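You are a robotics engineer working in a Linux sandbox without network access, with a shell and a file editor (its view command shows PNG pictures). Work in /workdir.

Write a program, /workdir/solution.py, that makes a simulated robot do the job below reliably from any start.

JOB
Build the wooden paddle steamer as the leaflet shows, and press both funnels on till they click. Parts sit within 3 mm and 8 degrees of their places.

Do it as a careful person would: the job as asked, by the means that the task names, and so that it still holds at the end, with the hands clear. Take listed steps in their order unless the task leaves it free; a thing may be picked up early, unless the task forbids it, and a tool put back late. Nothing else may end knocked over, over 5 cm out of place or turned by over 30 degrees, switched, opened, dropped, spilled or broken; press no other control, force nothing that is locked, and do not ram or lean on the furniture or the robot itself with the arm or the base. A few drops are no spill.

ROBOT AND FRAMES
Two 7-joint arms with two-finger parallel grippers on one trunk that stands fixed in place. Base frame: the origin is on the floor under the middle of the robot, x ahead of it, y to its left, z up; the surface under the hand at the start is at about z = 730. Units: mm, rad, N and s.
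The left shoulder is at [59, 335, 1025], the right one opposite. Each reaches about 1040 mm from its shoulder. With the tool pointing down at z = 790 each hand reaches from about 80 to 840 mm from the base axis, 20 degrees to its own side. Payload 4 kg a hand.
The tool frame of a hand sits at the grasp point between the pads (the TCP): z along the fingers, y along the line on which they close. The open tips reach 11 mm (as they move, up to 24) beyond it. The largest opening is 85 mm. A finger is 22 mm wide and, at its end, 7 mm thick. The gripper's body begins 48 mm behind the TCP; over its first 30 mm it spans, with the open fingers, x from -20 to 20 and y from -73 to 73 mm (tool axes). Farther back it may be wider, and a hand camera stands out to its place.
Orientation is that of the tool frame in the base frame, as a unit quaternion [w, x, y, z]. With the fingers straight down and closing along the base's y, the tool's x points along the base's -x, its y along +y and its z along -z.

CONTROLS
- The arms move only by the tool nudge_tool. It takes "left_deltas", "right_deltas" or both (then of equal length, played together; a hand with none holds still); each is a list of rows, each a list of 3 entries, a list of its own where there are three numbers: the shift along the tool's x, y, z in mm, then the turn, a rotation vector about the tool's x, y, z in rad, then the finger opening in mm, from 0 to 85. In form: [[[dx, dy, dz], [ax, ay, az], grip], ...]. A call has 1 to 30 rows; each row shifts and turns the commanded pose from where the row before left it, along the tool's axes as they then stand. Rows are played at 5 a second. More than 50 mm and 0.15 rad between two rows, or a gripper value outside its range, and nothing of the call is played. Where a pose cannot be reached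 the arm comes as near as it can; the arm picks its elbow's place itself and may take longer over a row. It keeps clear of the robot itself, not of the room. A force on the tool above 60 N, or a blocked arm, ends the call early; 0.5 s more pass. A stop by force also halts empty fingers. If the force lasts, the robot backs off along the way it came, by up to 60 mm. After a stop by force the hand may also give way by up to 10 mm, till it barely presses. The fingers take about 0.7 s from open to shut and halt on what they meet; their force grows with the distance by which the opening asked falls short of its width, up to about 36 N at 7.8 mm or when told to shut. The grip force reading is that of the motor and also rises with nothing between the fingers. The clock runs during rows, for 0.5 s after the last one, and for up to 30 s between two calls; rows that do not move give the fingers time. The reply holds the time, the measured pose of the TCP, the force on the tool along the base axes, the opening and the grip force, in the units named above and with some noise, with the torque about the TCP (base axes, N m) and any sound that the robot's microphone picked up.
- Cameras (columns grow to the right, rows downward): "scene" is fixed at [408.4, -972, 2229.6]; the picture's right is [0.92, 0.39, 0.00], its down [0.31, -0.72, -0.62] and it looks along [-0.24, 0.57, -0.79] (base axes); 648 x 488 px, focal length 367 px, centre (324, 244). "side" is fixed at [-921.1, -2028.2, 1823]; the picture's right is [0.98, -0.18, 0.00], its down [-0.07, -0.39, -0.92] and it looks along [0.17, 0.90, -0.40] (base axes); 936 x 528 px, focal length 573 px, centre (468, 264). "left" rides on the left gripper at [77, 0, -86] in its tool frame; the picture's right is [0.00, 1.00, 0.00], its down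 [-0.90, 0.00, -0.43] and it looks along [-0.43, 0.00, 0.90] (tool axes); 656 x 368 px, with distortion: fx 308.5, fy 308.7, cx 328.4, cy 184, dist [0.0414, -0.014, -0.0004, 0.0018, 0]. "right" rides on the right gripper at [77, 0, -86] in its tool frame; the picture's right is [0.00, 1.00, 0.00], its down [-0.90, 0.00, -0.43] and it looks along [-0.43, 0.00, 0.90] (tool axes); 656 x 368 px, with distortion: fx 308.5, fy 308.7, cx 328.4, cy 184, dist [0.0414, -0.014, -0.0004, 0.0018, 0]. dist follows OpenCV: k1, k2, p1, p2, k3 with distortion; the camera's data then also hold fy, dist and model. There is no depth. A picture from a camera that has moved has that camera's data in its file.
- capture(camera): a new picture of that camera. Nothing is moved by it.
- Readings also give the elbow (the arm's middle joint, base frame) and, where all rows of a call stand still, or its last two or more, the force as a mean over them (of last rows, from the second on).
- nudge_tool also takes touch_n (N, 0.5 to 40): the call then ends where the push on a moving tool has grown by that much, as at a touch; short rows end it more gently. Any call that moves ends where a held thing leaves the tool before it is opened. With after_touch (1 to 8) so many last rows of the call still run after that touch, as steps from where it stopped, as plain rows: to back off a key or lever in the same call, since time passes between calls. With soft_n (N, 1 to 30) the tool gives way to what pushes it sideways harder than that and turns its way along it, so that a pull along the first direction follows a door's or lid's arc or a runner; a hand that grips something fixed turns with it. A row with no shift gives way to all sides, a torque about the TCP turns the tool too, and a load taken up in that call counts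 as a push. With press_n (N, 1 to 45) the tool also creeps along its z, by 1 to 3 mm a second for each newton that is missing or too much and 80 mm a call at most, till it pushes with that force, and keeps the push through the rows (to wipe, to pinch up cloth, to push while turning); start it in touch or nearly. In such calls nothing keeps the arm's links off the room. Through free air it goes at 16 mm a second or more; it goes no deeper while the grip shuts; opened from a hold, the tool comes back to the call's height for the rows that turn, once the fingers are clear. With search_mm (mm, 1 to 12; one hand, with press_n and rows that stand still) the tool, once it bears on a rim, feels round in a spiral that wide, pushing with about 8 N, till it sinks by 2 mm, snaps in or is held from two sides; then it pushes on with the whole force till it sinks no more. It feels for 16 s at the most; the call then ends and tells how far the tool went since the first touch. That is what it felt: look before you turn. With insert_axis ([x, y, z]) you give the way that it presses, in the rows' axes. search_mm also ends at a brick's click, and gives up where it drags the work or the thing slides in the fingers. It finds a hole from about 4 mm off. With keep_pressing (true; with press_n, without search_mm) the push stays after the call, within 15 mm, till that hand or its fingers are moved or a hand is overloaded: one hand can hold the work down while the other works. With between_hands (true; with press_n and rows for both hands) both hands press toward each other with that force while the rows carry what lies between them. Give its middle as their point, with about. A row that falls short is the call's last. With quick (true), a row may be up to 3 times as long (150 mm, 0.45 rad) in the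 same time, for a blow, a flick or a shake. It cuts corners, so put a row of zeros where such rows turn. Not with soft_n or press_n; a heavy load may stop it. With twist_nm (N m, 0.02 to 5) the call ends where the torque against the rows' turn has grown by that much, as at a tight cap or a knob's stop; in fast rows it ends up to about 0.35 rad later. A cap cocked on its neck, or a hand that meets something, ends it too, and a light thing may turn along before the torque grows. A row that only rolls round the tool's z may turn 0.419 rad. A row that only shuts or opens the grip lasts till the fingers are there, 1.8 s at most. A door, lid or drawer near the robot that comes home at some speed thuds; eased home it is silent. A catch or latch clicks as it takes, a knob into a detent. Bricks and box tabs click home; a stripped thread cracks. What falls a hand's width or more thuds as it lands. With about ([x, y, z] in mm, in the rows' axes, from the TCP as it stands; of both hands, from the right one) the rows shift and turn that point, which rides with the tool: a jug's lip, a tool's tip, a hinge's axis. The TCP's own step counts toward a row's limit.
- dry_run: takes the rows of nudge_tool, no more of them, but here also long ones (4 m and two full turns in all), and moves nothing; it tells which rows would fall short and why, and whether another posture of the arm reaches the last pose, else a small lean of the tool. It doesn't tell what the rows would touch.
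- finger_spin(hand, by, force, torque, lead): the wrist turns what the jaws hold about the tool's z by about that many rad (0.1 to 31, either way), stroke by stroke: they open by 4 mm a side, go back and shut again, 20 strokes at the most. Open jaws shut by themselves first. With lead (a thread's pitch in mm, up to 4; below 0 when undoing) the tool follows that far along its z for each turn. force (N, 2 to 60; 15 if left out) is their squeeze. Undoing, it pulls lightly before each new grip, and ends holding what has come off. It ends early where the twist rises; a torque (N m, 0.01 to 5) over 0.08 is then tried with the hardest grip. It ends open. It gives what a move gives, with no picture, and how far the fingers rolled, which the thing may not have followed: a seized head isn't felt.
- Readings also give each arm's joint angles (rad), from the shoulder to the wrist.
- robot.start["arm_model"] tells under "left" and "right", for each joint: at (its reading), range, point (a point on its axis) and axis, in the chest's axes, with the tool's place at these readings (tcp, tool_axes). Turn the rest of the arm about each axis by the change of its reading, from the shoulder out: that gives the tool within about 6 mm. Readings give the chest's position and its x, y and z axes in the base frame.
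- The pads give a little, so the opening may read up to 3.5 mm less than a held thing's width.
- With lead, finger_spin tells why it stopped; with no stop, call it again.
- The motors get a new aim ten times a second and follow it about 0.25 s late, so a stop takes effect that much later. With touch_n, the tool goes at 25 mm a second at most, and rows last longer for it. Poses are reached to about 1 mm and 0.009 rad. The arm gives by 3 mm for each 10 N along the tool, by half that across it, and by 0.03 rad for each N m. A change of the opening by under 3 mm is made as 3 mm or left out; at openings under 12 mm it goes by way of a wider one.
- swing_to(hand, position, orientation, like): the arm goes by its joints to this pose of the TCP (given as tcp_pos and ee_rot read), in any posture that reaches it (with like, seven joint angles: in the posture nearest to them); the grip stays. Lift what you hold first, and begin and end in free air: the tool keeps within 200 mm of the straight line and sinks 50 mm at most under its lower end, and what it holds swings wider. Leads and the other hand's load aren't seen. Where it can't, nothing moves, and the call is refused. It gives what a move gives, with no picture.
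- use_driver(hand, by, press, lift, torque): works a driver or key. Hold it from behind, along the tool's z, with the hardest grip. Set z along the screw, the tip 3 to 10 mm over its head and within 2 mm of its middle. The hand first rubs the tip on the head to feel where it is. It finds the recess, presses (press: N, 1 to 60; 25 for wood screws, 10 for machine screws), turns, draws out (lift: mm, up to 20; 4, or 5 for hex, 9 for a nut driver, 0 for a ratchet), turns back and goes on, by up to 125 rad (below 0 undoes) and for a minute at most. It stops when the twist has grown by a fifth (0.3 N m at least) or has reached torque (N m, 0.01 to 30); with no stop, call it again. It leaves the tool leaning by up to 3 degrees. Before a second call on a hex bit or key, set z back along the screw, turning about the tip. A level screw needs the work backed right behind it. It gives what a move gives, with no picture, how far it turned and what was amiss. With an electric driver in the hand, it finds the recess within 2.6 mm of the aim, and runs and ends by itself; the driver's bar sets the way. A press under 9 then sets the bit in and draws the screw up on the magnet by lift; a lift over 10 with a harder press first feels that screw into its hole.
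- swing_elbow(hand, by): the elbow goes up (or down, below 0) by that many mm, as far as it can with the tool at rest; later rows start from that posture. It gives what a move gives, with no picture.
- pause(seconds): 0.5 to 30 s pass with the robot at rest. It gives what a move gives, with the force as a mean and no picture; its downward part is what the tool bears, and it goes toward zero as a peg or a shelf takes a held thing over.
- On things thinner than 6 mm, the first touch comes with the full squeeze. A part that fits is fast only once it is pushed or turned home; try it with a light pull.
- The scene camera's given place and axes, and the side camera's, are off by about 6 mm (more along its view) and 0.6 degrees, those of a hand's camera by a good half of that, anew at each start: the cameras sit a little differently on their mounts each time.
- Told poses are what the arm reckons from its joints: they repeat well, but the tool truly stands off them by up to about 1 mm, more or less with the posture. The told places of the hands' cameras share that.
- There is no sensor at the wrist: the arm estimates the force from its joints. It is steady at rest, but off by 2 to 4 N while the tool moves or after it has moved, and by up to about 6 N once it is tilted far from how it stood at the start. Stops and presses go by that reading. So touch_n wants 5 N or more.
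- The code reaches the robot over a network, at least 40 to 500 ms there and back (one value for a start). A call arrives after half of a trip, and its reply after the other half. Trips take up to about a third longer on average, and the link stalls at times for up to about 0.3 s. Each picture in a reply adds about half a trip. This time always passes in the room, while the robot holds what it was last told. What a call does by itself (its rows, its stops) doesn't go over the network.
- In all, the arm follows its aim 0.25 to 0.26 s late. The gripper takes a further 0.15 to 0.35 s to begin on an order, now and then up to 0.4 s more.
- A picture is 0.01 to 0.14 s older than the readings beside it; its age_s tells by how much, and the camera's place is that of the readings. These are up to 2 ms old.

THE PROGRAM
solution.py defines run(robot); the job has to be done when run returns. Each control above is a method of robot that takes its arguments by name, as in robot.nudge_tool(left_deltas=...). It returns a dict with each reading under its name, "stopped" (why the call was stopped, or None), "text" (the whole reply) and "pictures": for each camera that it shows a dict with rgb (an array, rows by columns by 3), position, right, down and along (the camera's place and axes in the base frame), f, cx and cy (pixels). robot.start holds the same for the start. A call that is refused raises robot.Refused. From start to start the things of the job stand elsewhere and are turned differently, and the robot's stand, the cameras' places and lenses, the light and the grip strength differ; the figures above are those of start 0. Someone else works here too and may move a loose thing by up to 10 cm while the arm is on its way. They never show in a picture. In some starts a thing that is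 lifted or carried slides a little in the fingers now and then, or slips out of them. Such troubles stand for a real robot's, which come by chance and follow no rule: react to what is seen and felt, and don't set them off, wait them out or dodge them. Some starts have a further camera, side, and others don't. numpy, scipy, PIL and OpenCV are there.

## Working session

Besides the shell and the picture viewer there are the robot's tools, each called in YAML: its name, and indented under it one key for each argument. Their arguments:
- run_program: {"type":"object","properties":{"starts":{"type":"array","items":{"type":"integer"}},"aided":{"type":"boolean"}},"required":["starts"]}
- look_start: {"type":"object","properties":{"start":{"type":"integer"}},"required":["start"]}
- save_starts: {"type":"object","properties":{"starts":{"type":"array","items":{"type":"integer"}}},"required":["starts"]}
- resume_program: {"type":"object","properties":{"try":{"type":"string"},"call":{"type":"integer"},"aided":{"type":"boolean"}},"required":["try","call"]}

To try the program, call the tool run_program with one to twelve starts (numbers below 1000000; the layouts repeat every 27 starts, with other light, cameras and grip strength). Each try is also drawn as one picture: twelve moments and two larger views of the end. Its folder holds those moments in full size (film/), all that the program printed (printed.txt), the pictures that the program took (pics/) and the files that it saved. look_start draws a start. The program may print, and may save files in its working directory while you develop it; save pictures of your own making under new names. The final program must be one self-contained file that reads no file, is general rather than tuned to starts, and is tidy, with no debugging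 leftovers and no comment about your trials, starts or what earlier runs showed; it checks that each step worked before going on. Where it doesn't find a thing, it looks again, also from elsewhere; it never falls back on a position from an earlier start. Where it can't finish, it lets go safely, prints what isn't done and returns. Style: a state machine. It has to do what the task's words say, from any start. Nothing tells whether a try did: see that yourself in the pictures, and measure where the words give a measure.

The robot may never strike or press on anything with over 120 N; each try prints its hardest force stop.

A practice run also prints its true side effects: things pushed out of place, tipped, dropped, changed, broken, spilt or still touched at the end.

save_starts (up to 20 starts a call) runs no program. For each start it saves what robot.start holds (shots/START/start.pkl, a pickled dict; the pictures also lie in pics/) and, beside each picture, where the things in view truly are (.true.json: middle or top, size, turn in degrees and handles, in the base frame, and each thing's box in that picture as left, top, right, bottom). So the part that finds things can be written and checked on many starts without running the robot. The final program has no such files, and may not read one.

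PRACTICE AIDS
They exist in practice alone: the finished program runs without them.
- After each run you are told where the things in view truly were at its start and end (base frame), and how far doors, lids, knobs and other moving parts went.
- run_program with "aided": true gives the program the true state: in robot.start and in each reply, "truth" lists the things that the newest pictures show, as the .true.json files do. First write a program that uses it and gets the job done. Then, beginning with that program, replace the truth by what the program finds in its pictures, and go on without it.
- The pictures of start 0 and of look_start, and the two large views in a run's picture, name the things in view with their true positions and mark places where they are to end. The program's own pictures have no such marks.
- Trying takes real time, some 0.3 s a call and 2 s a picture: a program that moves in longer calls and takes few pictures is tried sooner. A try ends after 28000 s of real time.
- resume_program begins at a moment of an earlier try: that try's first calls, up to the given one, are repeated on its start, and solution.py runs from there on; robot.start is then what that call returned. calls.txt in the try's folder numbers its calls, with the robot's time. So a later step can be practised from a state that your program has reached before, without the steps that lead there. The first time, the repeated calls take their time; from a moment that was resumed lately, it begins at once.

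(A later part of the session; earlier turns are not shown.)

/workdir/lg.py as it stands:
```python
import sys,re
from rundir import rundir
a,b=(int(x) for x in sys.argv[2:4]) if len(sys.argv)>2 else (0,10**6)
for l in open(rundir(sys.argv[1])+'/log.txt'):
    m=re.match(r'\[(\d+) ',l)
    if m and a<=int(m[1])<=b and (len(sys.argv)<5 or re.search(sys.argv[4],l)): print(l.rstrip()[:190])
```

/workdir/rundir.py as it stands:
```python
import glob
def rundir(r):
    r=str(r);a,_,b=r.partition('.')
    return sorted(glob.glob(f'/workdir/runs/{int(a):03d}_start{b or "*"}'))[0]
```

```bash
cd /workdir && python lg.py 17.0 196 330 | grep -v "seat " | cut -c1-175
```

```text
[197 332s] at take (-0.4 0.3 -0.0|-0.1 -0.2 -0.2) [-0.4 -0.2  1.9]
[198 332s]    check paddle box 0.83 0.99 (0.3 0.0 -0.3|-0.0 -0.0 -0.2)
[199 334s] width 75.9 [-0.6 -0.5  1.9]
[200 335s] INJECT paddle box 4
[201 336s] TROUBLE carry the part slipped out of the fingers (583.6 -310.1 831.4|-177.1 23.8 12.4)
[212 349s]    check hull 0.79 0.51 (-0.1 -0.3 0.9|-0.1 0.0 -0.1)
[212 349s]    check capstan 0.71 1.0 (-0.0 -0.8 0.5|0.0 0.0 -0.0)
[212 349s] search paddle box [0.56 0.55 0.54 0.53 0.53 0.49 0.49]
[212 349s]    found (569.8 -321.0 739.9|-0.1 -0.0 76.8) up [-0. -0.  1.]
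[212 349s] == paddle box right 6.4 w 22 lean [8, 8] [ 9.54  0.   35.15] 38 27
[217 365s]    check paddle box 0.46 0.96 (-4.1 -0.4 0.5|0.0 0.0 0.4)
[219 370s] at take (-0.2 -0.7 0.6|-0.1 -0.3 0.1) [-0.4  0.1  1.8]
[220 370s]    check paddle box 0.47 0.96 (0.1 0.2 0.1|0.0 -0.0 0.2)
[221 371s] width 22.1 [-0.9  0.4  1.5]
[224 376s] held 0.17 (0.3 -0.1 -0.5|-0.0 0.3 0.0) 0.64 (-2.1 -0.1 -2.0|0.0 9.3 -0.1)
[224 376s]    check hull 0.61 0.13 (0.3 -0.1 -1.0|0.0 -0.0 -0.2)
[224 376s]    off (-4.1 -1.4 38.8|-0.1 9.4 0.6)
[226 377s] held 0.48 (0.2 0.3 -0.3|-0.0 0.1 0.1) 0.73 (-3.0 -0.0 -2.7|0.1 10.3 -0.1)
[226 377s]    check hull 0.62 0.12 (-0.7 -0.4 -0.5|0.0 0.0 0.4)
[226 377s]    off (4.2 1.8 17.3|-0.3 1.1 -0.2)
[228 378s] held 0.49 (0.2 0.4 -0.3|0.0 0.1 0.0) 0.75 (-3.1 -0.0 -2.7|0.1 10.4 -0.1)
[228 378s]    check hull 0.57 0.11 (-0.2 -0.0 -0.1|0.0 0.0 -0.1)
[228 378s]    off (4.3 2.2 17.7|-0.1 0.9 0.4)
[230 379s] held 0.47 (0.2 0.3 -0.3|-0.0 0.1 0.1) 0.72 (-3.4 0.0 -2.7|0.1 11.2 -0.2)
[230 379s]    check hull 0.58 0.11 (-0.3 -0.2 0.0|0.0 0.0 0.0)
[230 379s]    off (4.1 2.0 17.5|-0.5 1.6 0.6)
[232 382s] insert True [ 3.73 -4.83 16.84] [-0.7 -3.  -1.8]
[233 385s] push 12 {}  [-3.2 -3.6 11.3] 831.0
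[234 388s] push 12 {}  [-3.4 -3.5 11.3] 831.0
[235 397s] push 10 {'search_mm': 3}  [ 0.4 -4.5  8.5] 830.5
[236 399s] push 12 {}  [ 0.  -4.5 11. ] 830.5
[236 399s] left [-5.37 -3.13 10.54]
[237 399s] held 0.41 (-0.0 0.4 -0.3|0.0 0.0 0.1) 0.61 (-3.8 0.1 -2.9|0.1 12.2 -0.1)
[237 399s]    check hull 0.73 0.09 (-0.7 0.6 0.5|0.0 0.0 0.2)
[237 399s]    off (4.9 -5.2 10.8|0.4 1.3 3.7)
[239 401s] held 0.43 (-0.0 0.4 -0.3|0.0 0.0 0.1) 0.64 (-3.8 0.1 -2.9|0.1 12.3 -0.1)
[239 401s]    check hull 0.79 0.11 (0.0 -0.3 -0.1|0.0 0.0 -0.0)
[239 401s]    off (4.5 -6.2 10.9|0.2 1.8 3.6)
[241 402s] held 0.19 (0.1 -0.2 -0.5|0.0 0.2 -0.0) 0.61 (-3.9 0.1 -2.8|0.1 12.4 -0.1)
[241 402s]    check hull 0.7 0.08 (-1.4 1.4 1.5|-0.0 -0.0 0.0)
[241 402s]    off (7.5 -3.7 12.2|0.0 0.8 1.3)
[243 403s] held 0.19 (0.1 -0.2 -0.4|-0.0 0.1 -0.0) 0.56 (-3.8 0.1 -2.8|0.0 12.1 -0.1)
[243 403s]    check hull 0.52 0.1 (-2.4 2.9 0.0|0.0 0.0 -0.5)
[243 403s]    off (-0.2 -1.9 13.9|-0.4 -0.3 0.2)
[245 404s] held 0.19 (0.2 0.1 -0.5|-0.1 0.2 0.0) 0.65 (-3.0 0.0 -2.9|0.0 10.2 -0.1)
[245 404s]    check hull 0.53 0.1 (-0.4 0.3 -0.1|-0.0 0.0 -0.2)
[245 404s]    off (0.4 -0.7 14.4|0.4 -2.0 0.0)
[247 408s] insert True [1.42 1.48 9.14] [-1.1 -0.8  3.9]
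[248 410s] push 12 {}  [-3.4 -1.9 11.3] 830.8
[249 424s] push 10 {'search_mm': 4}  [ 9.  -5.1  9.5] 830.6
[250 426s] push 12 {}  [ 8.5 -5.1 10.8] 830.6
[250 426s] left [-6.18 -2.92  8.94]
[251 426s] held 0.46 (-0.0 0.4 -0.3|0.0 0.0 0.1) 0.64 (-3.6 0.0 -2.8|0.0 11.4 -0.0)
[251 426s]    check hull 0.6 0.09 (-0.5 -0.3 0.3|0.0 0.0 0.1)
[251 426s]    off (3.6 -5.6 8.8|0.7 1.1 2.6)
[253 428s] held 0.41 (-0.0 0.4 -0.3|0.0 0.1 0.1) 0.64 (-3.8 0.0 -2.9|0.0 12.2 -0.0)
[253 428s]    check hull 0.59 0.1 (-0.6 -0.8 0.7|0.0 0.0 0.1)
[253 428s]    off (4.2 -6.4 10.3|0.4 1.6 2.6)
[255 429s] held 0.2 (0.1 -0.0 -0.5|0.0 0.2 -0.0) 0.62 (-3.3 0.0 -2.9|-0.0 10.9 -0.0)
[255 429s]    check hull 0.61 0.09 (-0.3 0.8 -0.1|-0.0 0.0 -0.1)
[255 429s]    off (-0.1 -6.1 13.2|-0.4 -1.0 0.7)
[257 430s] held 0.25 (0.0 -0.3 -0.4|-0.0 0.1 -0.0) 0.56 (-3.1 0.0 -2.9|0.0 10.5 -0.0)
[257 430s]    check hull 0.55 0.1 (-0.2 -0.1 -0.2|-0.0 0.0 -0.0)
[257 430s]    off (-1.0 -2.4 14.0|-0.3 -0.4 0.1)
[259 431s] held 0.21 (0.1 -0.0 -0.5|-0.1 0.2 0.0) 0.67 (-3.1 0.0 -2.8|0.0 10.4 -0.0)
[259 431s]    check hull 0.52 0.11 (-0.4 0.1 -0.2|-0.0 0.0 0.0)
[259 431s]    off (-1.1 0.9 15.0|0.1 -0.1 -0.3)
[261 434s] insert True [ 0.82 -0.66  8.09] [-0.8 -0.9  2.2]
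[262 436s] push 12 {}  [-4.  -2.2 11.2] 830.6
[263 453s] push 10 {'search_mm': 5}  [-0.5 -0.3  9.6] 830.7
[264 455s] push 12 {}  [-1.  -0.6 10.8] 830.7
[264 455s] left [-4.38  4.64  8.19]
[265 455s] held 0.19 (0.0 0.1 -0.4|0.0 0.1 0.0) 0.64 (-3.3 0.0 -2.9|-0.0 10.9 -0.0)
[265 455s]    check hull 0.57 0.09 (-0.3 0.2 0.1|0.0 0.0 0.0)
[265 455s]    off (-3.7 -5.2 8.4|0.5 0.4 3.7)
[267 457s] held 0.23 (0.0 0.2 -0.4|0.0 0.1 0.0) 0.62 (-3.7 0.0 -3.0|-0.0 12.1 -0.0)
[267 457s]    check hull 0.58 0.08 (-0.3 -0.4 -0.1|-0.0 0.0 -0.0)
[267 457s]    off (-2.6 -5.8 13.9|-0.1 1.7 3.7)
[269 458s] held 0.4 (-0.0 -0.4 -0.3|-0.0 0.1 -0.1) 0.55 (-3.9 0.0 -2.9|-0.0 12.3 -0.0)
[269 458s]    check hull 0.55 0.1 (-0.2 0.4 0.0|0.0 0.0 0.0)
[269 458s]    off (1.1 -2.3 13.9|0.0 0.3 0.6)
[271 459s] held 0.2 (0.2 -0.1 -0.5|-0.1 0.2 0.0) 0.66 (-3.2 0.0 -2.8|-0.0 10.6 -0.0)
[271 459s]    check hull 0.5 0.11 (-0.3 -0.0 -0.1|-0.0 0.0 -0.0)
[271 459s]    off (1.9 0.5 14.0|0.4 -1.4 0.1)
[273 460s] held 0.21 (0.1 -0.2 -0.5|-0.1 0.2 0.0) 0.7 (-3.2 0.0 -2.8|0.0 10.5 -0.0)
[273 460s]    check hull 0.56 0.12 (-0.4 0.0 -0.2|-0.0 0.0 0.0)
[273 460s]    off (0.8 1.2 13.6|-0.3 -0.3 -0.4)
[275 464s] insert True [-0.31 -0.27  8.72] [-1.3  1.4  1.4]
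[276 466s] push 12 {}  [-4.9  0.1 12. ] 830.8
[277 483s] push 10 {'search_mm': 6}  [-4.7 -4.5  9.7] 830.6
[278 485s] push 12 {}  [-5.1 -4.8 11.3] 830.6
[278 485s] left [-3.71  2.73  8.52]
[279 485s] held 0.3 (0.1 -0.3 -0.5|0.0 0.2 -0.1) 0.63 (-3.6 0.0 -2.9|-0.0 11.6 0.0)
[279 485s]    check hull 0.53 0.09 (-0.3 -0.2 0.1|0.0 0.0 0.1)
[279 485s]    off (-2.2 -4.2 8.8|0.4 1.0 2.6)
[279 485s] TROUBLE insert the paddle box does not go onto its pins (684.3 -99.0 830.6|131.7 119.4 -2.8)
[282 490s] held 0.48 (-0.0 -0.3 -0.6|-0.0 0.1 -0.0) 0.74 (-4.0 0.0 -2.0|-0.0 11.9 0.0)
[297 508s]    check hull 0.72 0.55 (-5.8 1.0 -0.2|0.1 0.3 0.3)
[297 508s]    check paddle box 0.26 1.0 (-0.5 0.4 -2.9|-0.0 0.0 0.3)
[297 508s]    check capstan 0.7 1.0 (-0.1 0.9 0.1|0.0 0.0 -0.2)
[297 508s] == paddle box right 6.4 w 22 lean [16, 16] [ 4.37  0.   35.96] 38 27
[302 518s]    check paddle box 0.28 1.0 (-5.7 -1.2 -0.1|0.0 -0.0 0.1)
[302 518s] == paddle box right 6.4 w 22 lean [16, 16] [ 4.37  0.   35.96] 38 27
[306 521s]    check paddle box 0.26 1.0 (-0.3 -0.2 0.0|-0.0 0.0 0.0)
[308 526s] at take (0.2 -0.2 -0.9|-0.1 0.2 -0.1) [-0.5 -0.9  2.3]
[309 526s]    check paddle box 0.19 1.0 (-0.1 3.4 -0.0|0.0 0.0 0.3)
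[310 527s] width 22.1 [-0.9 -0.8  2.7]
[312 530s] ! ['stopped in row 6 (right hand): the held thing left the tool; the commanded pose is now the measured one']
[312 530s] TROUBLE carry the part slipped out of the fingers (614.0 -235.5 871.5|-130.2 -107.4 -18.4)
[323 541s]    check hull 0.81 0.55 (-1.1 -0.2 -0.2|-0.2 -0.1 0.1)
[323 541s]    check capstan 0.02 1.0 (1.4 -6.7 0.0|-0.0 0.0 0.0)
[323 541s] search paddle box [0.61 0.54 0.54 0.35 0.3  0.29 0.24]
[323 541s]    found (590.0 -341.2 748.8|44.4 98.6 98.5) up [-0.  1. -0.]
[323 541s] search capstan [0.48 0.45 0.41 0.39 0.39 0.39 0.28]
[323 541s]    found (586.4 -392.6 746.2|-87.5 -55.2 -87.7) up [ 1. -0.  0.]
[323 541s] == paddle box right 6.7 w 22 lean [16, 16] [ 4.37  0.   35.96] 38 27
[329 564s]    check paddle box 0.71 1.0 (-0.3 0.2 0.3|-0.0 -0.0 -0.4)
```

```bash
cd /workdir && wc -l src/*.py && cat src/f_job.py
```

```text
  246 src/a_geom.py
  223 src/b_models.py
  334 src/c_view.py
  271 src/d_plan.py
  100 src/e_arm.py
  244 src/e_scene.py
  503 src/f_job.py
   73 src/z_dev.py
 1994 total


# ---------------------------------------------------------------- the job

TRAVEL_MARGIN = 12.0
MOST_SETBACKS = 8


class OutOfReach(Trouble):
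    """A dry run found no way; nothing has moved."""


def camera_pose(arm, eye, spin, tilt):
    """The tool's pose that puts its camera at eye, looking down, tilted toward its own side of the hand."""
    fingers_off = angle(arm.told_mount[:3, 2], EZ)
    R = attitude(spin, -(fingers_off + tilt) * rot(EZ * spin) @ EY)
    return within_reach(arm, frame(eye - R @ arm.told_mount[:3, 3], R))


def rest_pose(arm):
    return frame(arm.shoulder * (1, 1, 0) + (340, 170 * arm.side, TABLE + 290), attitude(0.3 * arm.side))


class Job:
    """The states of the job; each returns the next one, or None at the end."""

    def __init__(self, robot):
        self.arms = [Arm(robot, "right", -1), Arm(robot, "left", 1)]
        self.arm, self.scene, self.surveyed = self.arms[0], Scene(), False
        self.part = self.plan = self.seat = None    # what is moved, how, and to which pose on the hull, if to any
        self.turn = self.offset = None              # from the part's pose to the plan's, and from pictures to readings
        self.gripped = self.held = self.put = None  # the part in the tool frame, at first and now; the tool at the seat
        self.spot = None                            # where to look first for what is missing
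        self.failed = []
        self.setbacks = self.misses = self.most_placed = 0

    def after(self, state):
        """The state that follows trouble in this one."""
        placed = len(self.scene.seated())
        self.setbacks = 1 if placed > self.most_placed else self.setbacks + 1
        self.most_placed = max(placed, self.most_placed)
        if state == self.withdraw:
            return self.report
        if state == self.give_up:
            return self.withdraw
        return self.recover if self.setbacks <= MOST_SETBACKS else self.give_up

    # ---- moving about

    def obstacles(self, middle, *without):
        return Terrain(self.scene.items(*without), middle, 700, 3.0, (TRAVEL_MARGIN,))

    def path(self, arm, start, goal, opening, held=None):
        """A route over all that is known; a long one also keeps high enough for what may not be."""
        body = hand_shape(round(opening)).surface[::2]
        if held is not None:
            body = np.vstack([body, apply(held, self.part.kind.shape.surface[::7])])
        terrain = self.obstacles((start[:3, 3] + goal[:3, 3]) / 2, self.part if held is not None else None)
        if np.linalg.norm(goal[:2, 3] - start[:2, 3]) > 60:
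            np.maximum(terrain.layers, TABLE + (128 if held is None else 63), out=terrain.layers)
        return route(arm, start, goal, terrain, body, TRAVEL_MARGIN)

    def travel(self, arm, goal, opening):
        """Go somewhere with an empty hand, which takes its new opening once it is clear."""
        poses = self.path(arm, arm.pose, goal, max(opening, arm.opening))
        if not arm.reaches(poses):
            raise OutOfReach(f"the {arm.name} arm finds no way")
        if abs(opening - arm.opening) > 1:
            rise = [pose for pose in poses if np.linalg.norm(pose[:2, 3] - arm.pose[:2, 3]) < 1]
            if rise:
                arm.move(*rise)
            poses, arm.opening = poses[len(rise):] or poses[-1:], opening
        arm.move(*poses)

    def make_way(self, arm):
        """Move the other arm aside."""
        for other in self.arms:
            if other is not arm and apart(other.pose, rest_pose(other))[0] > 30:
                self.travel(other, rest_pose(other), other.opening)

    def look_from(self, arm, eye, spin=0.0, tilt=0.0):
        pose = camera_pose(arm, np.asarray(eye, float), spin, tilt)
        clearance = self.obstacles(pose[:3, 3]).gaps(apply(pose, hand_shape(FULL_OPENING).surface)).min()
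        self.make_way(arm)
        self.travel(arm, within_reach(arm, shifted(pose, EZ * max(0, 25 - clearance))), FULL_OPENING)
        return arm.look()

    def tour(self, spot):
        """Pictures of a spot from up to three sides."""
        arms = sorted(self.arms, key=lambda arm: np.linalg.norm(arm.shoulder - spot) - 100 * (arm is self.arm))
        views, twist = [], 0.2 * (self.setbacks % 3 - 1)
        for arm, (spin, tilt) in product(arms, ((1.2, -0.4), (0, 0.25), (-1.2, -0.4), (0, -0.3))):
            sight = rot(EZ * (spin + twist)) @ (np.sin(tilt + 0.1), 0, -np.cos(tilt + 0.1))
            if len(views) < 3:
                with suppress(OutOfReach):
                    views.append(self.look_from(arm, spot - 320 * sight, spin + twist, tilt))
                    self.arm = arm
        if not views:
            raise Trouble("no camera gets there")
        return views

    # ---- finding things

    def survey(self):
        """Find the board and the hull, calibrate both cameras on the hull, then find the leaflet and the parts."""
        self.scene = scene = Scene()
        wide = []
        for arm in self.arms:
            self.arm, arm.mount = arm, arm.told_mount
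            for x, y in ((590, 20), (560, -150), (590, 250), (420, 50)):
                wide.append(self.look_from(arm, (x - 10 * self.setbacks, y * arm.side, TABLE + 480), tilt=0.17))
                if scene.hull or self.find_hull(wide):
                    break
            else:
                raise Trouble("the hull was not found")
            wide.append(self.calibrate_camera(arm, wide[-1]))
        scene.board.pose = shifted(scene.board.pose, EZ * (scene.hull.pose[2, 3] - scene.board.pose[2, 3]))
        scene.check(scene.board, wide, (8, 8, 0.1, 0.001, 0.001, 0.02))
        scene.search(Thing(LEAFLET_STAND), wide, (scene.board.pose @ frame((0, 230, 0)), 250, 80), swing=0.25)
        scene.find_parts(wide, (scene.board.pose, 380, 162))
        self.surveyed = True
        return self.look_around if scene.missing() else self.choose

    def find_hull(self, views):
        scene, hull = self.scene, Thing(HULL)
        if not scene.board:
            scene.find_board(views)
        if scene.board and scene.search(hull, views, (scene.board.pose, 260, 160)):
            scene.hull = hull
        return bool(scene.hull)

    def calibrate_camera(self, arm, first):
        """Take three more pictures for it, and return the one that shows this arm's half of the board."""
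        scene = self.scene
        board, ahead = scene.board.pose, yaw_of(scene.board.pose) + np.pi / 2
        views = [self.look_from(arm, apply(board, (-255 * arm.side, -15, 330)), ahead)]
        for turn in (1, -1):
            views.append(self.look_from(arm, scene.hull.middle + board[:3, :3] @ (-70 * turn, 0, 210), ahead + 1.2 * turn, -0.35))
        scene.move(scene.hull, calibrate(arm, [first] + views, HULL.shape, scene.hull.pose))
        scores = [agreement(HULL.shape, scene.hull.pose, view, [])[0] for view in [first] + views]
        note(arm.name, "mount", arm.mount[:3, 3], np.degrees(rotvec(arm.mount[:3, :3] @ arm.told_mount[:3, :3].T)), "hull", show(scene.hull.pose), np.array(scores))  #D
        if min(scores) < 0.3:
            raise Trouble(f"the {arm.name} camera's pictures of the hull disagree")
        return views[0]

    def look_around(self):
        """See what has changed where something went wrong; while anything is missing, look farther afield."""
        scene = self.scene
        places = [(0, 0), (-250, 0), (250, 0)] + [(-420, -60), (-200, -260), (200, -260), (420, -60)] * (self.setbacks > 1)
        spots = [apply(scene.board.pose, (x, y, 0)) for x, y in places]
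        if self.spot is not None:
            spots = [self.spot] + sorted(spots, key=lambda spot: np.linalg.norm(spot - self.spot))
        for spot in spots:
            views = self.tour(np.r_[spot[:2], TABLE + 30])
            scene.review(views)
            scene.find_parts(views, (frame(spot), 210, 210), tumbled=True)
            for part in [part for kind in KIT for part in scene.loose(kind)]:
                scene.note_seat(part)
            if not scene.missing():
                break
        self.spot = None
        return self.choose

    # ---- planning

    def choose(self):
        """Take the leaflet's next place, and the part and grip that suit it best."""
        scene = self.scene
        self.plan = None
        for self.part in scene.of(FUNNEL):
            if self.part.seat is not None and not self.part.clicked and self.part.presses < 2:
                return self.press
        self.part = None
        if not scene.open_steps():
            return self.inspect
        step = scene.open_steps()[0]
        for kind, seat in step:
            if self.adopt(scene.loose(kind), scene.hull.pose @ seat @ kind.turns, True):
                return self.approach
        for kind, seat in step:
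            for part in scene.loose(kind) * (self.setbacks < MOST_SETBACKS):
                if any(self.adopt([part], *stopover) for stopover in self.stopovers(part, scene.hull.pose @ seat)):
                    self.setbacks += 1
                    return self.approach
        raise Trouble(f"no {step[0][0].name} can be taken")

    def site(self, part, poses, gaps):
        return Site(part.kind, poses, self.scene.items(part), gaps, self.failed)

    def adopt(self, parts, goals, on_hull):
        """Take up the best plan that brings one of the parts to one of the goals and passes a dry run."""
        sites = [(part, self.site(part, part.like_poses(), TAKING), self.site(part, goals, PUTTING)) for part in parts]
        for _ in range(5):
            options = [(plan, part) for part, source, target in sites for plan in plans(self.arms, part.kind, source, target)]
            if not options:
                return False
            plan, part = min(options, key=lambda option: option[0].price + 0.3 * (option[0].arm is not self.arm))
            self.plan, self.part, self.arm, self.turn = plan, part, plan.arm, inv(part.pose) @ plan.start
            self.seat = inv(self.scene.hull.pose) @ plan.goal if on_hull else None
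            note("==", part.kind.name, plan.arm.name, round(plan.price, 1), "w", plan.grip.width, "lean", [round(np.degrees(angle(-EZ, (T @ plan.grip.tool)[:3, 2]))) for T in (plan.start, plan.goal)], plan.grip.tool[:3, 3], plan.opening, plan.release, "" if on_hull else "STOPOVER " + show(plan.goal))  #D
            if self.feasible():
                return True
            self.failed += [(plan.arm, pose @ plan.grip.tool) for pose in (plan.start, plan.goal)]
        return False

    def feasible(self):
        arm, plan = self.arm, self.plan
        take, put = plan.start @ plan.grip.tool, plan.goal @ plan.grip.tool
        lifted, hover = shifted(take, EZ * plan.lift), shifted(put, EZ * (self.part.kind.depth + HOVER))
        self.make_way(arm)
        poses = self.path(arm, arm.pose, self.over_part(), plan.opening) + [take, lifted]
        return arm.reaches(poses + self.path(arm, lifted, hover, plan.grip.width, inv(plan.grip.tool)) + [put])

    def stopovers(self, part, seat):
        """Where to put down a part that no grip brings straight to its seat, so that a new grip gets it further."""
        kind, yaws = part.kind, np.linspace(0, 2 * np.pi, 24, endpoint=False)
        nearest = [seat @ kind.turns]
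        if kind is FLAGSTAFF and np.linalg.norm(part.pose[:3, 3] - seat[:3, 3]) > 5:
            nearest.append([seat @ yawed(yaw) for yaw in yaws])
            yield nearest[-1], True
        for spot in self.scene.free_spots(part):
            targets = [self.site(part, poses, PUTTING) for poses in nearest]
            for R in (R for R in kind.attitudes if R[2, 2] > min(part.pose[2, 2], 0.7) - 0.5):
                there = self.site(part, [resting(kind.shape, rot(EZ * yaw) @ R, *spot) for yaw in yaws], TAKING)
                onward = next(filter(None, (plans(self.arms, kind, there, target) for target in targets)), [])
                poses = [plan.start @ turn for plan in onward[:8] for turn in kind.turns[:24 if R[2, 2] > UPRIGHT else 1]]
                if poses:
                    yield poses, False
                    targets.append(self.site(part, poses, PUTTING))

    # ---- taking a part

    def take_pose(self):
        return self.part.pose @ self.turn @ self.plan.grip.tool

    def over_part(self):
        """The hand just above the part, ready to go down round it."""
        take = self.take_pose()
        top = apply(self.part.pose, self.part.kind.shape.corners)[:, 2].max()
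        tips = apply(take, EZ * tip_reach(self.plan.opening))[2]
        return within_reach(self.arm, shifted(take, EZ * max(45, top + 22 - tips)))

    def approach(self):
        """Go over the part and see it from close by."""
        arm, part, planned = self.arm, self.part, self.take_pose()
        self.spot = part.middle
        self.travel(arm, self.over_part(), self.plan.opening)
        view = arm.look()
        if not self.scene.check(part, [view]):
            self.scene.forget(part)
            raise Trouble(f"the {part.kind.name} is not where it was")
        self.offset = arm.pose @ inv(view.tool)
        if np.greater(apart(planned, self.take_pose()), (5, 0.12)).any() and self.setbacks < MOST_SETBACKS:
            self.setbacks += 1
            return self.choose
        return self.grasp

    def grasp(self):
        """Go down round the part, feeling for anything in the way, and shut the fingers."""
        arm, part, plan = self.arm, self.part, self.plan
        take = self.offset @ self.take_pose()
        self.failed.append((arm, take))
        way = [within_reach(arm, shifted(take, EZ * z)) for z in np.linspace(arm.pose[2, 3] - take[2, 3], 0, 8)]
        arm.move(way[0])
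        if arm.feel(*way, step=5, force=9):
            arm.feel(take, step=3, force=9)
        note("at take", show(inv(take) @ arm.pose), arm.force)  #D
        if np.greater(apart(arm.pose, take), (3, 0.05)).any():
            raise Trouble("the fingers did not get down round the part")
        view = arm.look()
        if not self.scene.check(part, [view], np.multiply(part.spread, 0.6)):
            raise Trouble(f"the {part.kind.name} is not between the fingers")
        arm.open_to(0)
        note("width", arm.width, arm.force)  #D
        if not (arm.holding and -4 < arm.width - plan.grip.width < 2):
            arm.open_to(plan.opening)
            raise Trouble("the fingers did not close on the part as planned")
        self.failed.pop()
        self.held = self.gripped = self.squared(inv(view.tool) @ part.pose @ self.turn)
        arm.clicked, self.misses = False, 0
        return self.carry

    def squared(self, held):
        """A part's pose in the tool frame after the pads have centred and squared it."""
        planned = inv(self.plan.grip.tool)
        change = held @ inv(planned)
        centre = apply(planned, self.part.kind.shape.middle)
        shift = (apply(change, centre) - centre) * (1, 0, 1)
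        return twisted(planned, np.r_[shift, rotvec(change[:3, :3]) * EY], centre)

    def carry(self):
        """Lift the part and bring it over its goal."""
        arm, plan = self.arm, self.plan
        arm.rise(plan.lift, step=10)
        height = 25 + (self.part.kind.peg if self.seat is None else self.part.kind.depth)
        hover = within_reach(arm, shifted(plan.goal @ inv(self.held), EZ * height))
        inject(self, hover)  #D
        arm.move(*self.path(arm, arm.pose, hover, plan.grip.width, self.held))
        return self.set_down if self.seat is None else self.align

    def see_held(self, view):
        """Measure how the part sits in the fingers: since the grip, it may have slid and swung under its weight."""
        shape, pads = self.part.kind.shape, apply(view.tool, EZ * (tip_reach(self.plan.grip.width) - 8))
        across = view.tool[:3, 1]
        level = unit(np.cross(across, EZ))
        axes = np.column_stack([level, across, np.cross(level, across)])

        def tried(start, spread):
            pose = fit(shape, start, [view], [], spread, (4, 3, 2, 2), axes, pads)[0]
            return agreement(shape, pose, view, [])[0], pose

        firm, loose = (0.5, 0.6, 0.8, 0.005, 0.012, 0.005), (0.6, 0.6, 3, 0.005, 0.06, 0.005)
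        score, pose = tried(view.tool @ self.gripped, firm)
        starts = [twisted(view.tool @ self.gripped, np.r_[-drop * EZ, swing * across], pads)
                  for drop, swing in product((-9, -6, -3, 0, 3, 6, 9, 13), (-0.1, 0, 0.1))] + [view.tool @ self.held]
        best, slid = max((tried(start, loose) for start in starts), key=lambda entry: entry[0])
        note("held", round(score, 2), show(inv(view.tool) @ pose @ inv(self.gripped)), round(best, 2), show(inv(view.tool) @ slid @ inv(self.gripped)))  #D
        if best > max(1.2 * score, 0.3):
            pose = slid
        self.held, self.part.pose = inv(view.tool) @ pose, pose

    # ---- putting it down

    def sight(self):
        """See the held part and the hull, and work out the tool's pose at the seat. Returns how the part stands to it."""
        arm, scene = self.arm, self.scene
        view = arm.look()
        self.see_held(view)
        if not (scene.check(scene.hull, [view], SLIGHT) or scene.check(scene.hull, [view])):
            raise Trouble("the hull is not where it was")
        goal = scene.hull.pose @ self.seat
        if not self.part.kind.fold:
            goal = goal @ yawed(yaw_of(inv(goal) @ self.part.pose))
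        self.put = arm.as_told(view, goal @ inv(self.held))
        note("   off", show(inv(goal) @ self.part.pose))  #D
        return inv(goal) @ self.part.pose

    def align(self):
        """Bring the part square over its pins, by pictures that show both."""
        kind = self.part.kind
        for attempt in range(4):
            off = self.sight()
            miss = np.linalg.norm(off[:2, 3]) + np.linalg.norm(rotvec(off[:3, :3])) * 0.5 * kind.shape.radius
            if attempt and miss < 1.5 and off[2, 3] < kind.depth + HOVER + 3:
                break
            self.arm.move(shifted(self.put, EZ * (kind.depth + HOVER - 2)), step=15)
        return self.insert

    def insert(self):
        """Lower the part onto its pins, feeling for them where it hangs, and push it home."""
        arm, kind = self.arm, self.part.kind

        def height():
            return arm.pose[2, 3] - self.put[2, 3]

        touched = arm.feel(shifted(self.put, EZ * (height() - 2)), shifted(self.put, -2 * EZ), step=max(2, height() / 24), force=12)
        note("insert", touched, arm.pose[:3, 3] - self.put[:3, 3], arm.force)  #D
        searched = False
        for _ in range(6):
            before = height()
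            arm.push_down(12, min(30, 4 + int(max(before, 0) / 2)))
            stuck = before - height() < 2
            if height() < 4 or stuck and searched:
                break
            if stuck:
                arm.push_down(10, search_mm=3 + self.misses)
                searched = True
        note("left", arm.pose[:3, 3] - self.put[:3, 3])  #D
        if height() < 4 and (kind is FUNNEL and not arm.clicked or height() > 2):
            arm.push_down(20)
        if kind is FUNNEL and arm.clicked or self.misses > 1 and height() < 4 or self.sight()[2, 3] < 4:
            return self.release
        self.misses += 1
        if self.misses > 3:
            self.failed.append((arm, self.put))
            raise Trouble(f"the {kind.name} does not go onto its pins")
        arm.rise(max(kind.depth + HOVER + 5 - height(), 8), step=8)
        return self.align

    def let_go(self, pose):
        self.part.pose, self.spot = pose, pose[:3, 3]
        self.arm.open_to(self.plan.release)
        self.held = None
        self.arm.move(shifted(self.arm.pose, -RETREAT * self.arm.pose[:3, 2]), step=15)
        self.arm.rise(38)

    def release(self):
        """Let go, and see that the part has stayed in its place."""
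        arm, part, scene = self.arm, self.part, self.scene
        home = scene.hull.pose @ self.seat
        part.clicked, part.spread = arm.clicked, LEANING
        self.let_go(home)
        view = arm.look()
        scene.check(scene.hull, [view], SLIGHT)
        scene.move(part, scene.hull.pose @ self.seat)
        if part.kind is FUNNEL and part.clicked or scene.check(part, [view], (2, 2, 2, 0.02, 0.02, 0.05)):
            scene.note_seat(part)
        if part.seat is None:
            raise Trouble(f"the {part.kind.name} is not seen in its place")
        return self.choose

    def set_down(self):
        """Put the part down for a new grip."""
        arm, goal = self.arm, self.plan.goal
        view = arm.look()
        self.see_held(view)
        put = arm.as_told(view, goal @ inv(self.held))
        arm.move(shifted(put, EZ * (self.part.kind.peg + 10)), step=15)
        arm.feel(shifted(put, -4 * EZ), step=2, force=7)
        self.let_go(view.tool @ inv(arm.as_told(view, view.tool)) @ arm.pose @ self.held)
        return self.look_around

    def press(self):
        """Press on top of a funnel with shut fingers, harder and harder, till it clicks."""
        scene, funnel = self.scene, self.part
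        funnel.presses += 1

        def touching(arm, offset=np.eye(4)):
            top = apply(offset @ funnel.pose, EZ * FUNNEL.shape.corners[:, 2].max())
            R = within_reach(arm, frame(top + 45 * EZ, attitude(0)))[:3, :3]
            return frame(top - R[:, 2] * tip_reach(0), R)

        self.arm = arm = min(self.arms, key=lambda arm: np.linalg.norm(arm.shoulder - funnel.middle) - 60 * (arm is self.arm))
        self.spot = funnel.middle
        self.make_way(arm)
        self.travel(arm, shifted(touching(arm), 25 * EZ), 60)
        view = arm.look()
        if not scene.check(scene.hull, [view], SLIGHT):
            raise Trouble("the hull is not where it was")
        touch = touching(arm, arm.pose @ inv(view.tool))
        arm.open_to(0)
        arm.clicked = False
        arm.move(shifted(touch, 10 * EZ), step=15)
        arm.feel(shifted(touch, -4 * EZ), step=2, force=8)
        for force in (20, 28, 36, 45):
            if not arm.clicked:
                arm.push_down(force)
        funnel.clicked = arm.clicked
        arm.rise(30)
        return self.choose

    # ---- trouble and the end

    def recover(self):
        """Put back what is still held; then rise and look."""
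        arm = self.arm
        if self.held is not None and arm.holding:
            self.plan.goal, self.plan.release, self.seat = self.plan.start, self.plan.opening, None
            self.plan.lift = self.part.kind.depth + LIFT_OFF
            return self.carry
        if self.held is not None:
            self.spot, self.held = arm.pose[:3, 3], None
            self.scene.things.remove(self.part)
        for arm in self.arms:
            if arm.pose[2, 3] < TABLE + 220:
                arm.rise(50)
        return self.look_around if self.surveyed else self.survey

    def inspect(self):
        """See the whole steamer once more."""
        scene = self.scene
        views = self.tour(scene.hull.middle)
        scene.review(views)
        for part in scene.seated():
            score, share = scene.rate(part, part.pose, views)
            note("inspect", part.kind.name, round(score, 2), round(share, 2))  #D
            if score < 0.1 and share > 0.5 and not part.clicked:
                part.seat, self.spot = None, part.middle
                raise Trouble(f"the {part.kind.name} has left its place")
        return self.withdraw

    def give_up(self):
        """Lower what is still held till it rests on something, and let go."""
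        arm = self.arm
        if self.held is not None and arm.holding:
            down = shifted(arm.pose, EZ * (TABLE - arm.pose[2, 3]))
            arm.feel(down, step=5, force=7)
            self.let_go(arm.pose @ self.held)
        return self.withdraw

    def withdraw(self):
        for arm in self.arms:
            self.travel(arm, rest_pose(arm), arm.opening)
        return self.report

    def report(self):
        scene = self.scene
        undone = [f"the {kind.name} is not in its place" for step in scene.open_steps() for kind, _ in step]
        undone += ["a funnel has not clicked" for part in scene.seated() if part.kind is FUNNEL and not part.clicked]
        print("Not done: " + "; ".join(undone) if undone else "The steamer is built.")


def run(robot):
    robot = recorded(robot)  #D
    job = Job(robot)
    state = job.survey
    while state:
        try:
            state = state()
        except (Trouble, robot.Refused) as trouble:
            note("TROUBLE", state.__name__, trouble, show(job.arm.pose))  #D
            print(f"{state.__name__}: {trouble}")
            state = job.after(state)
```

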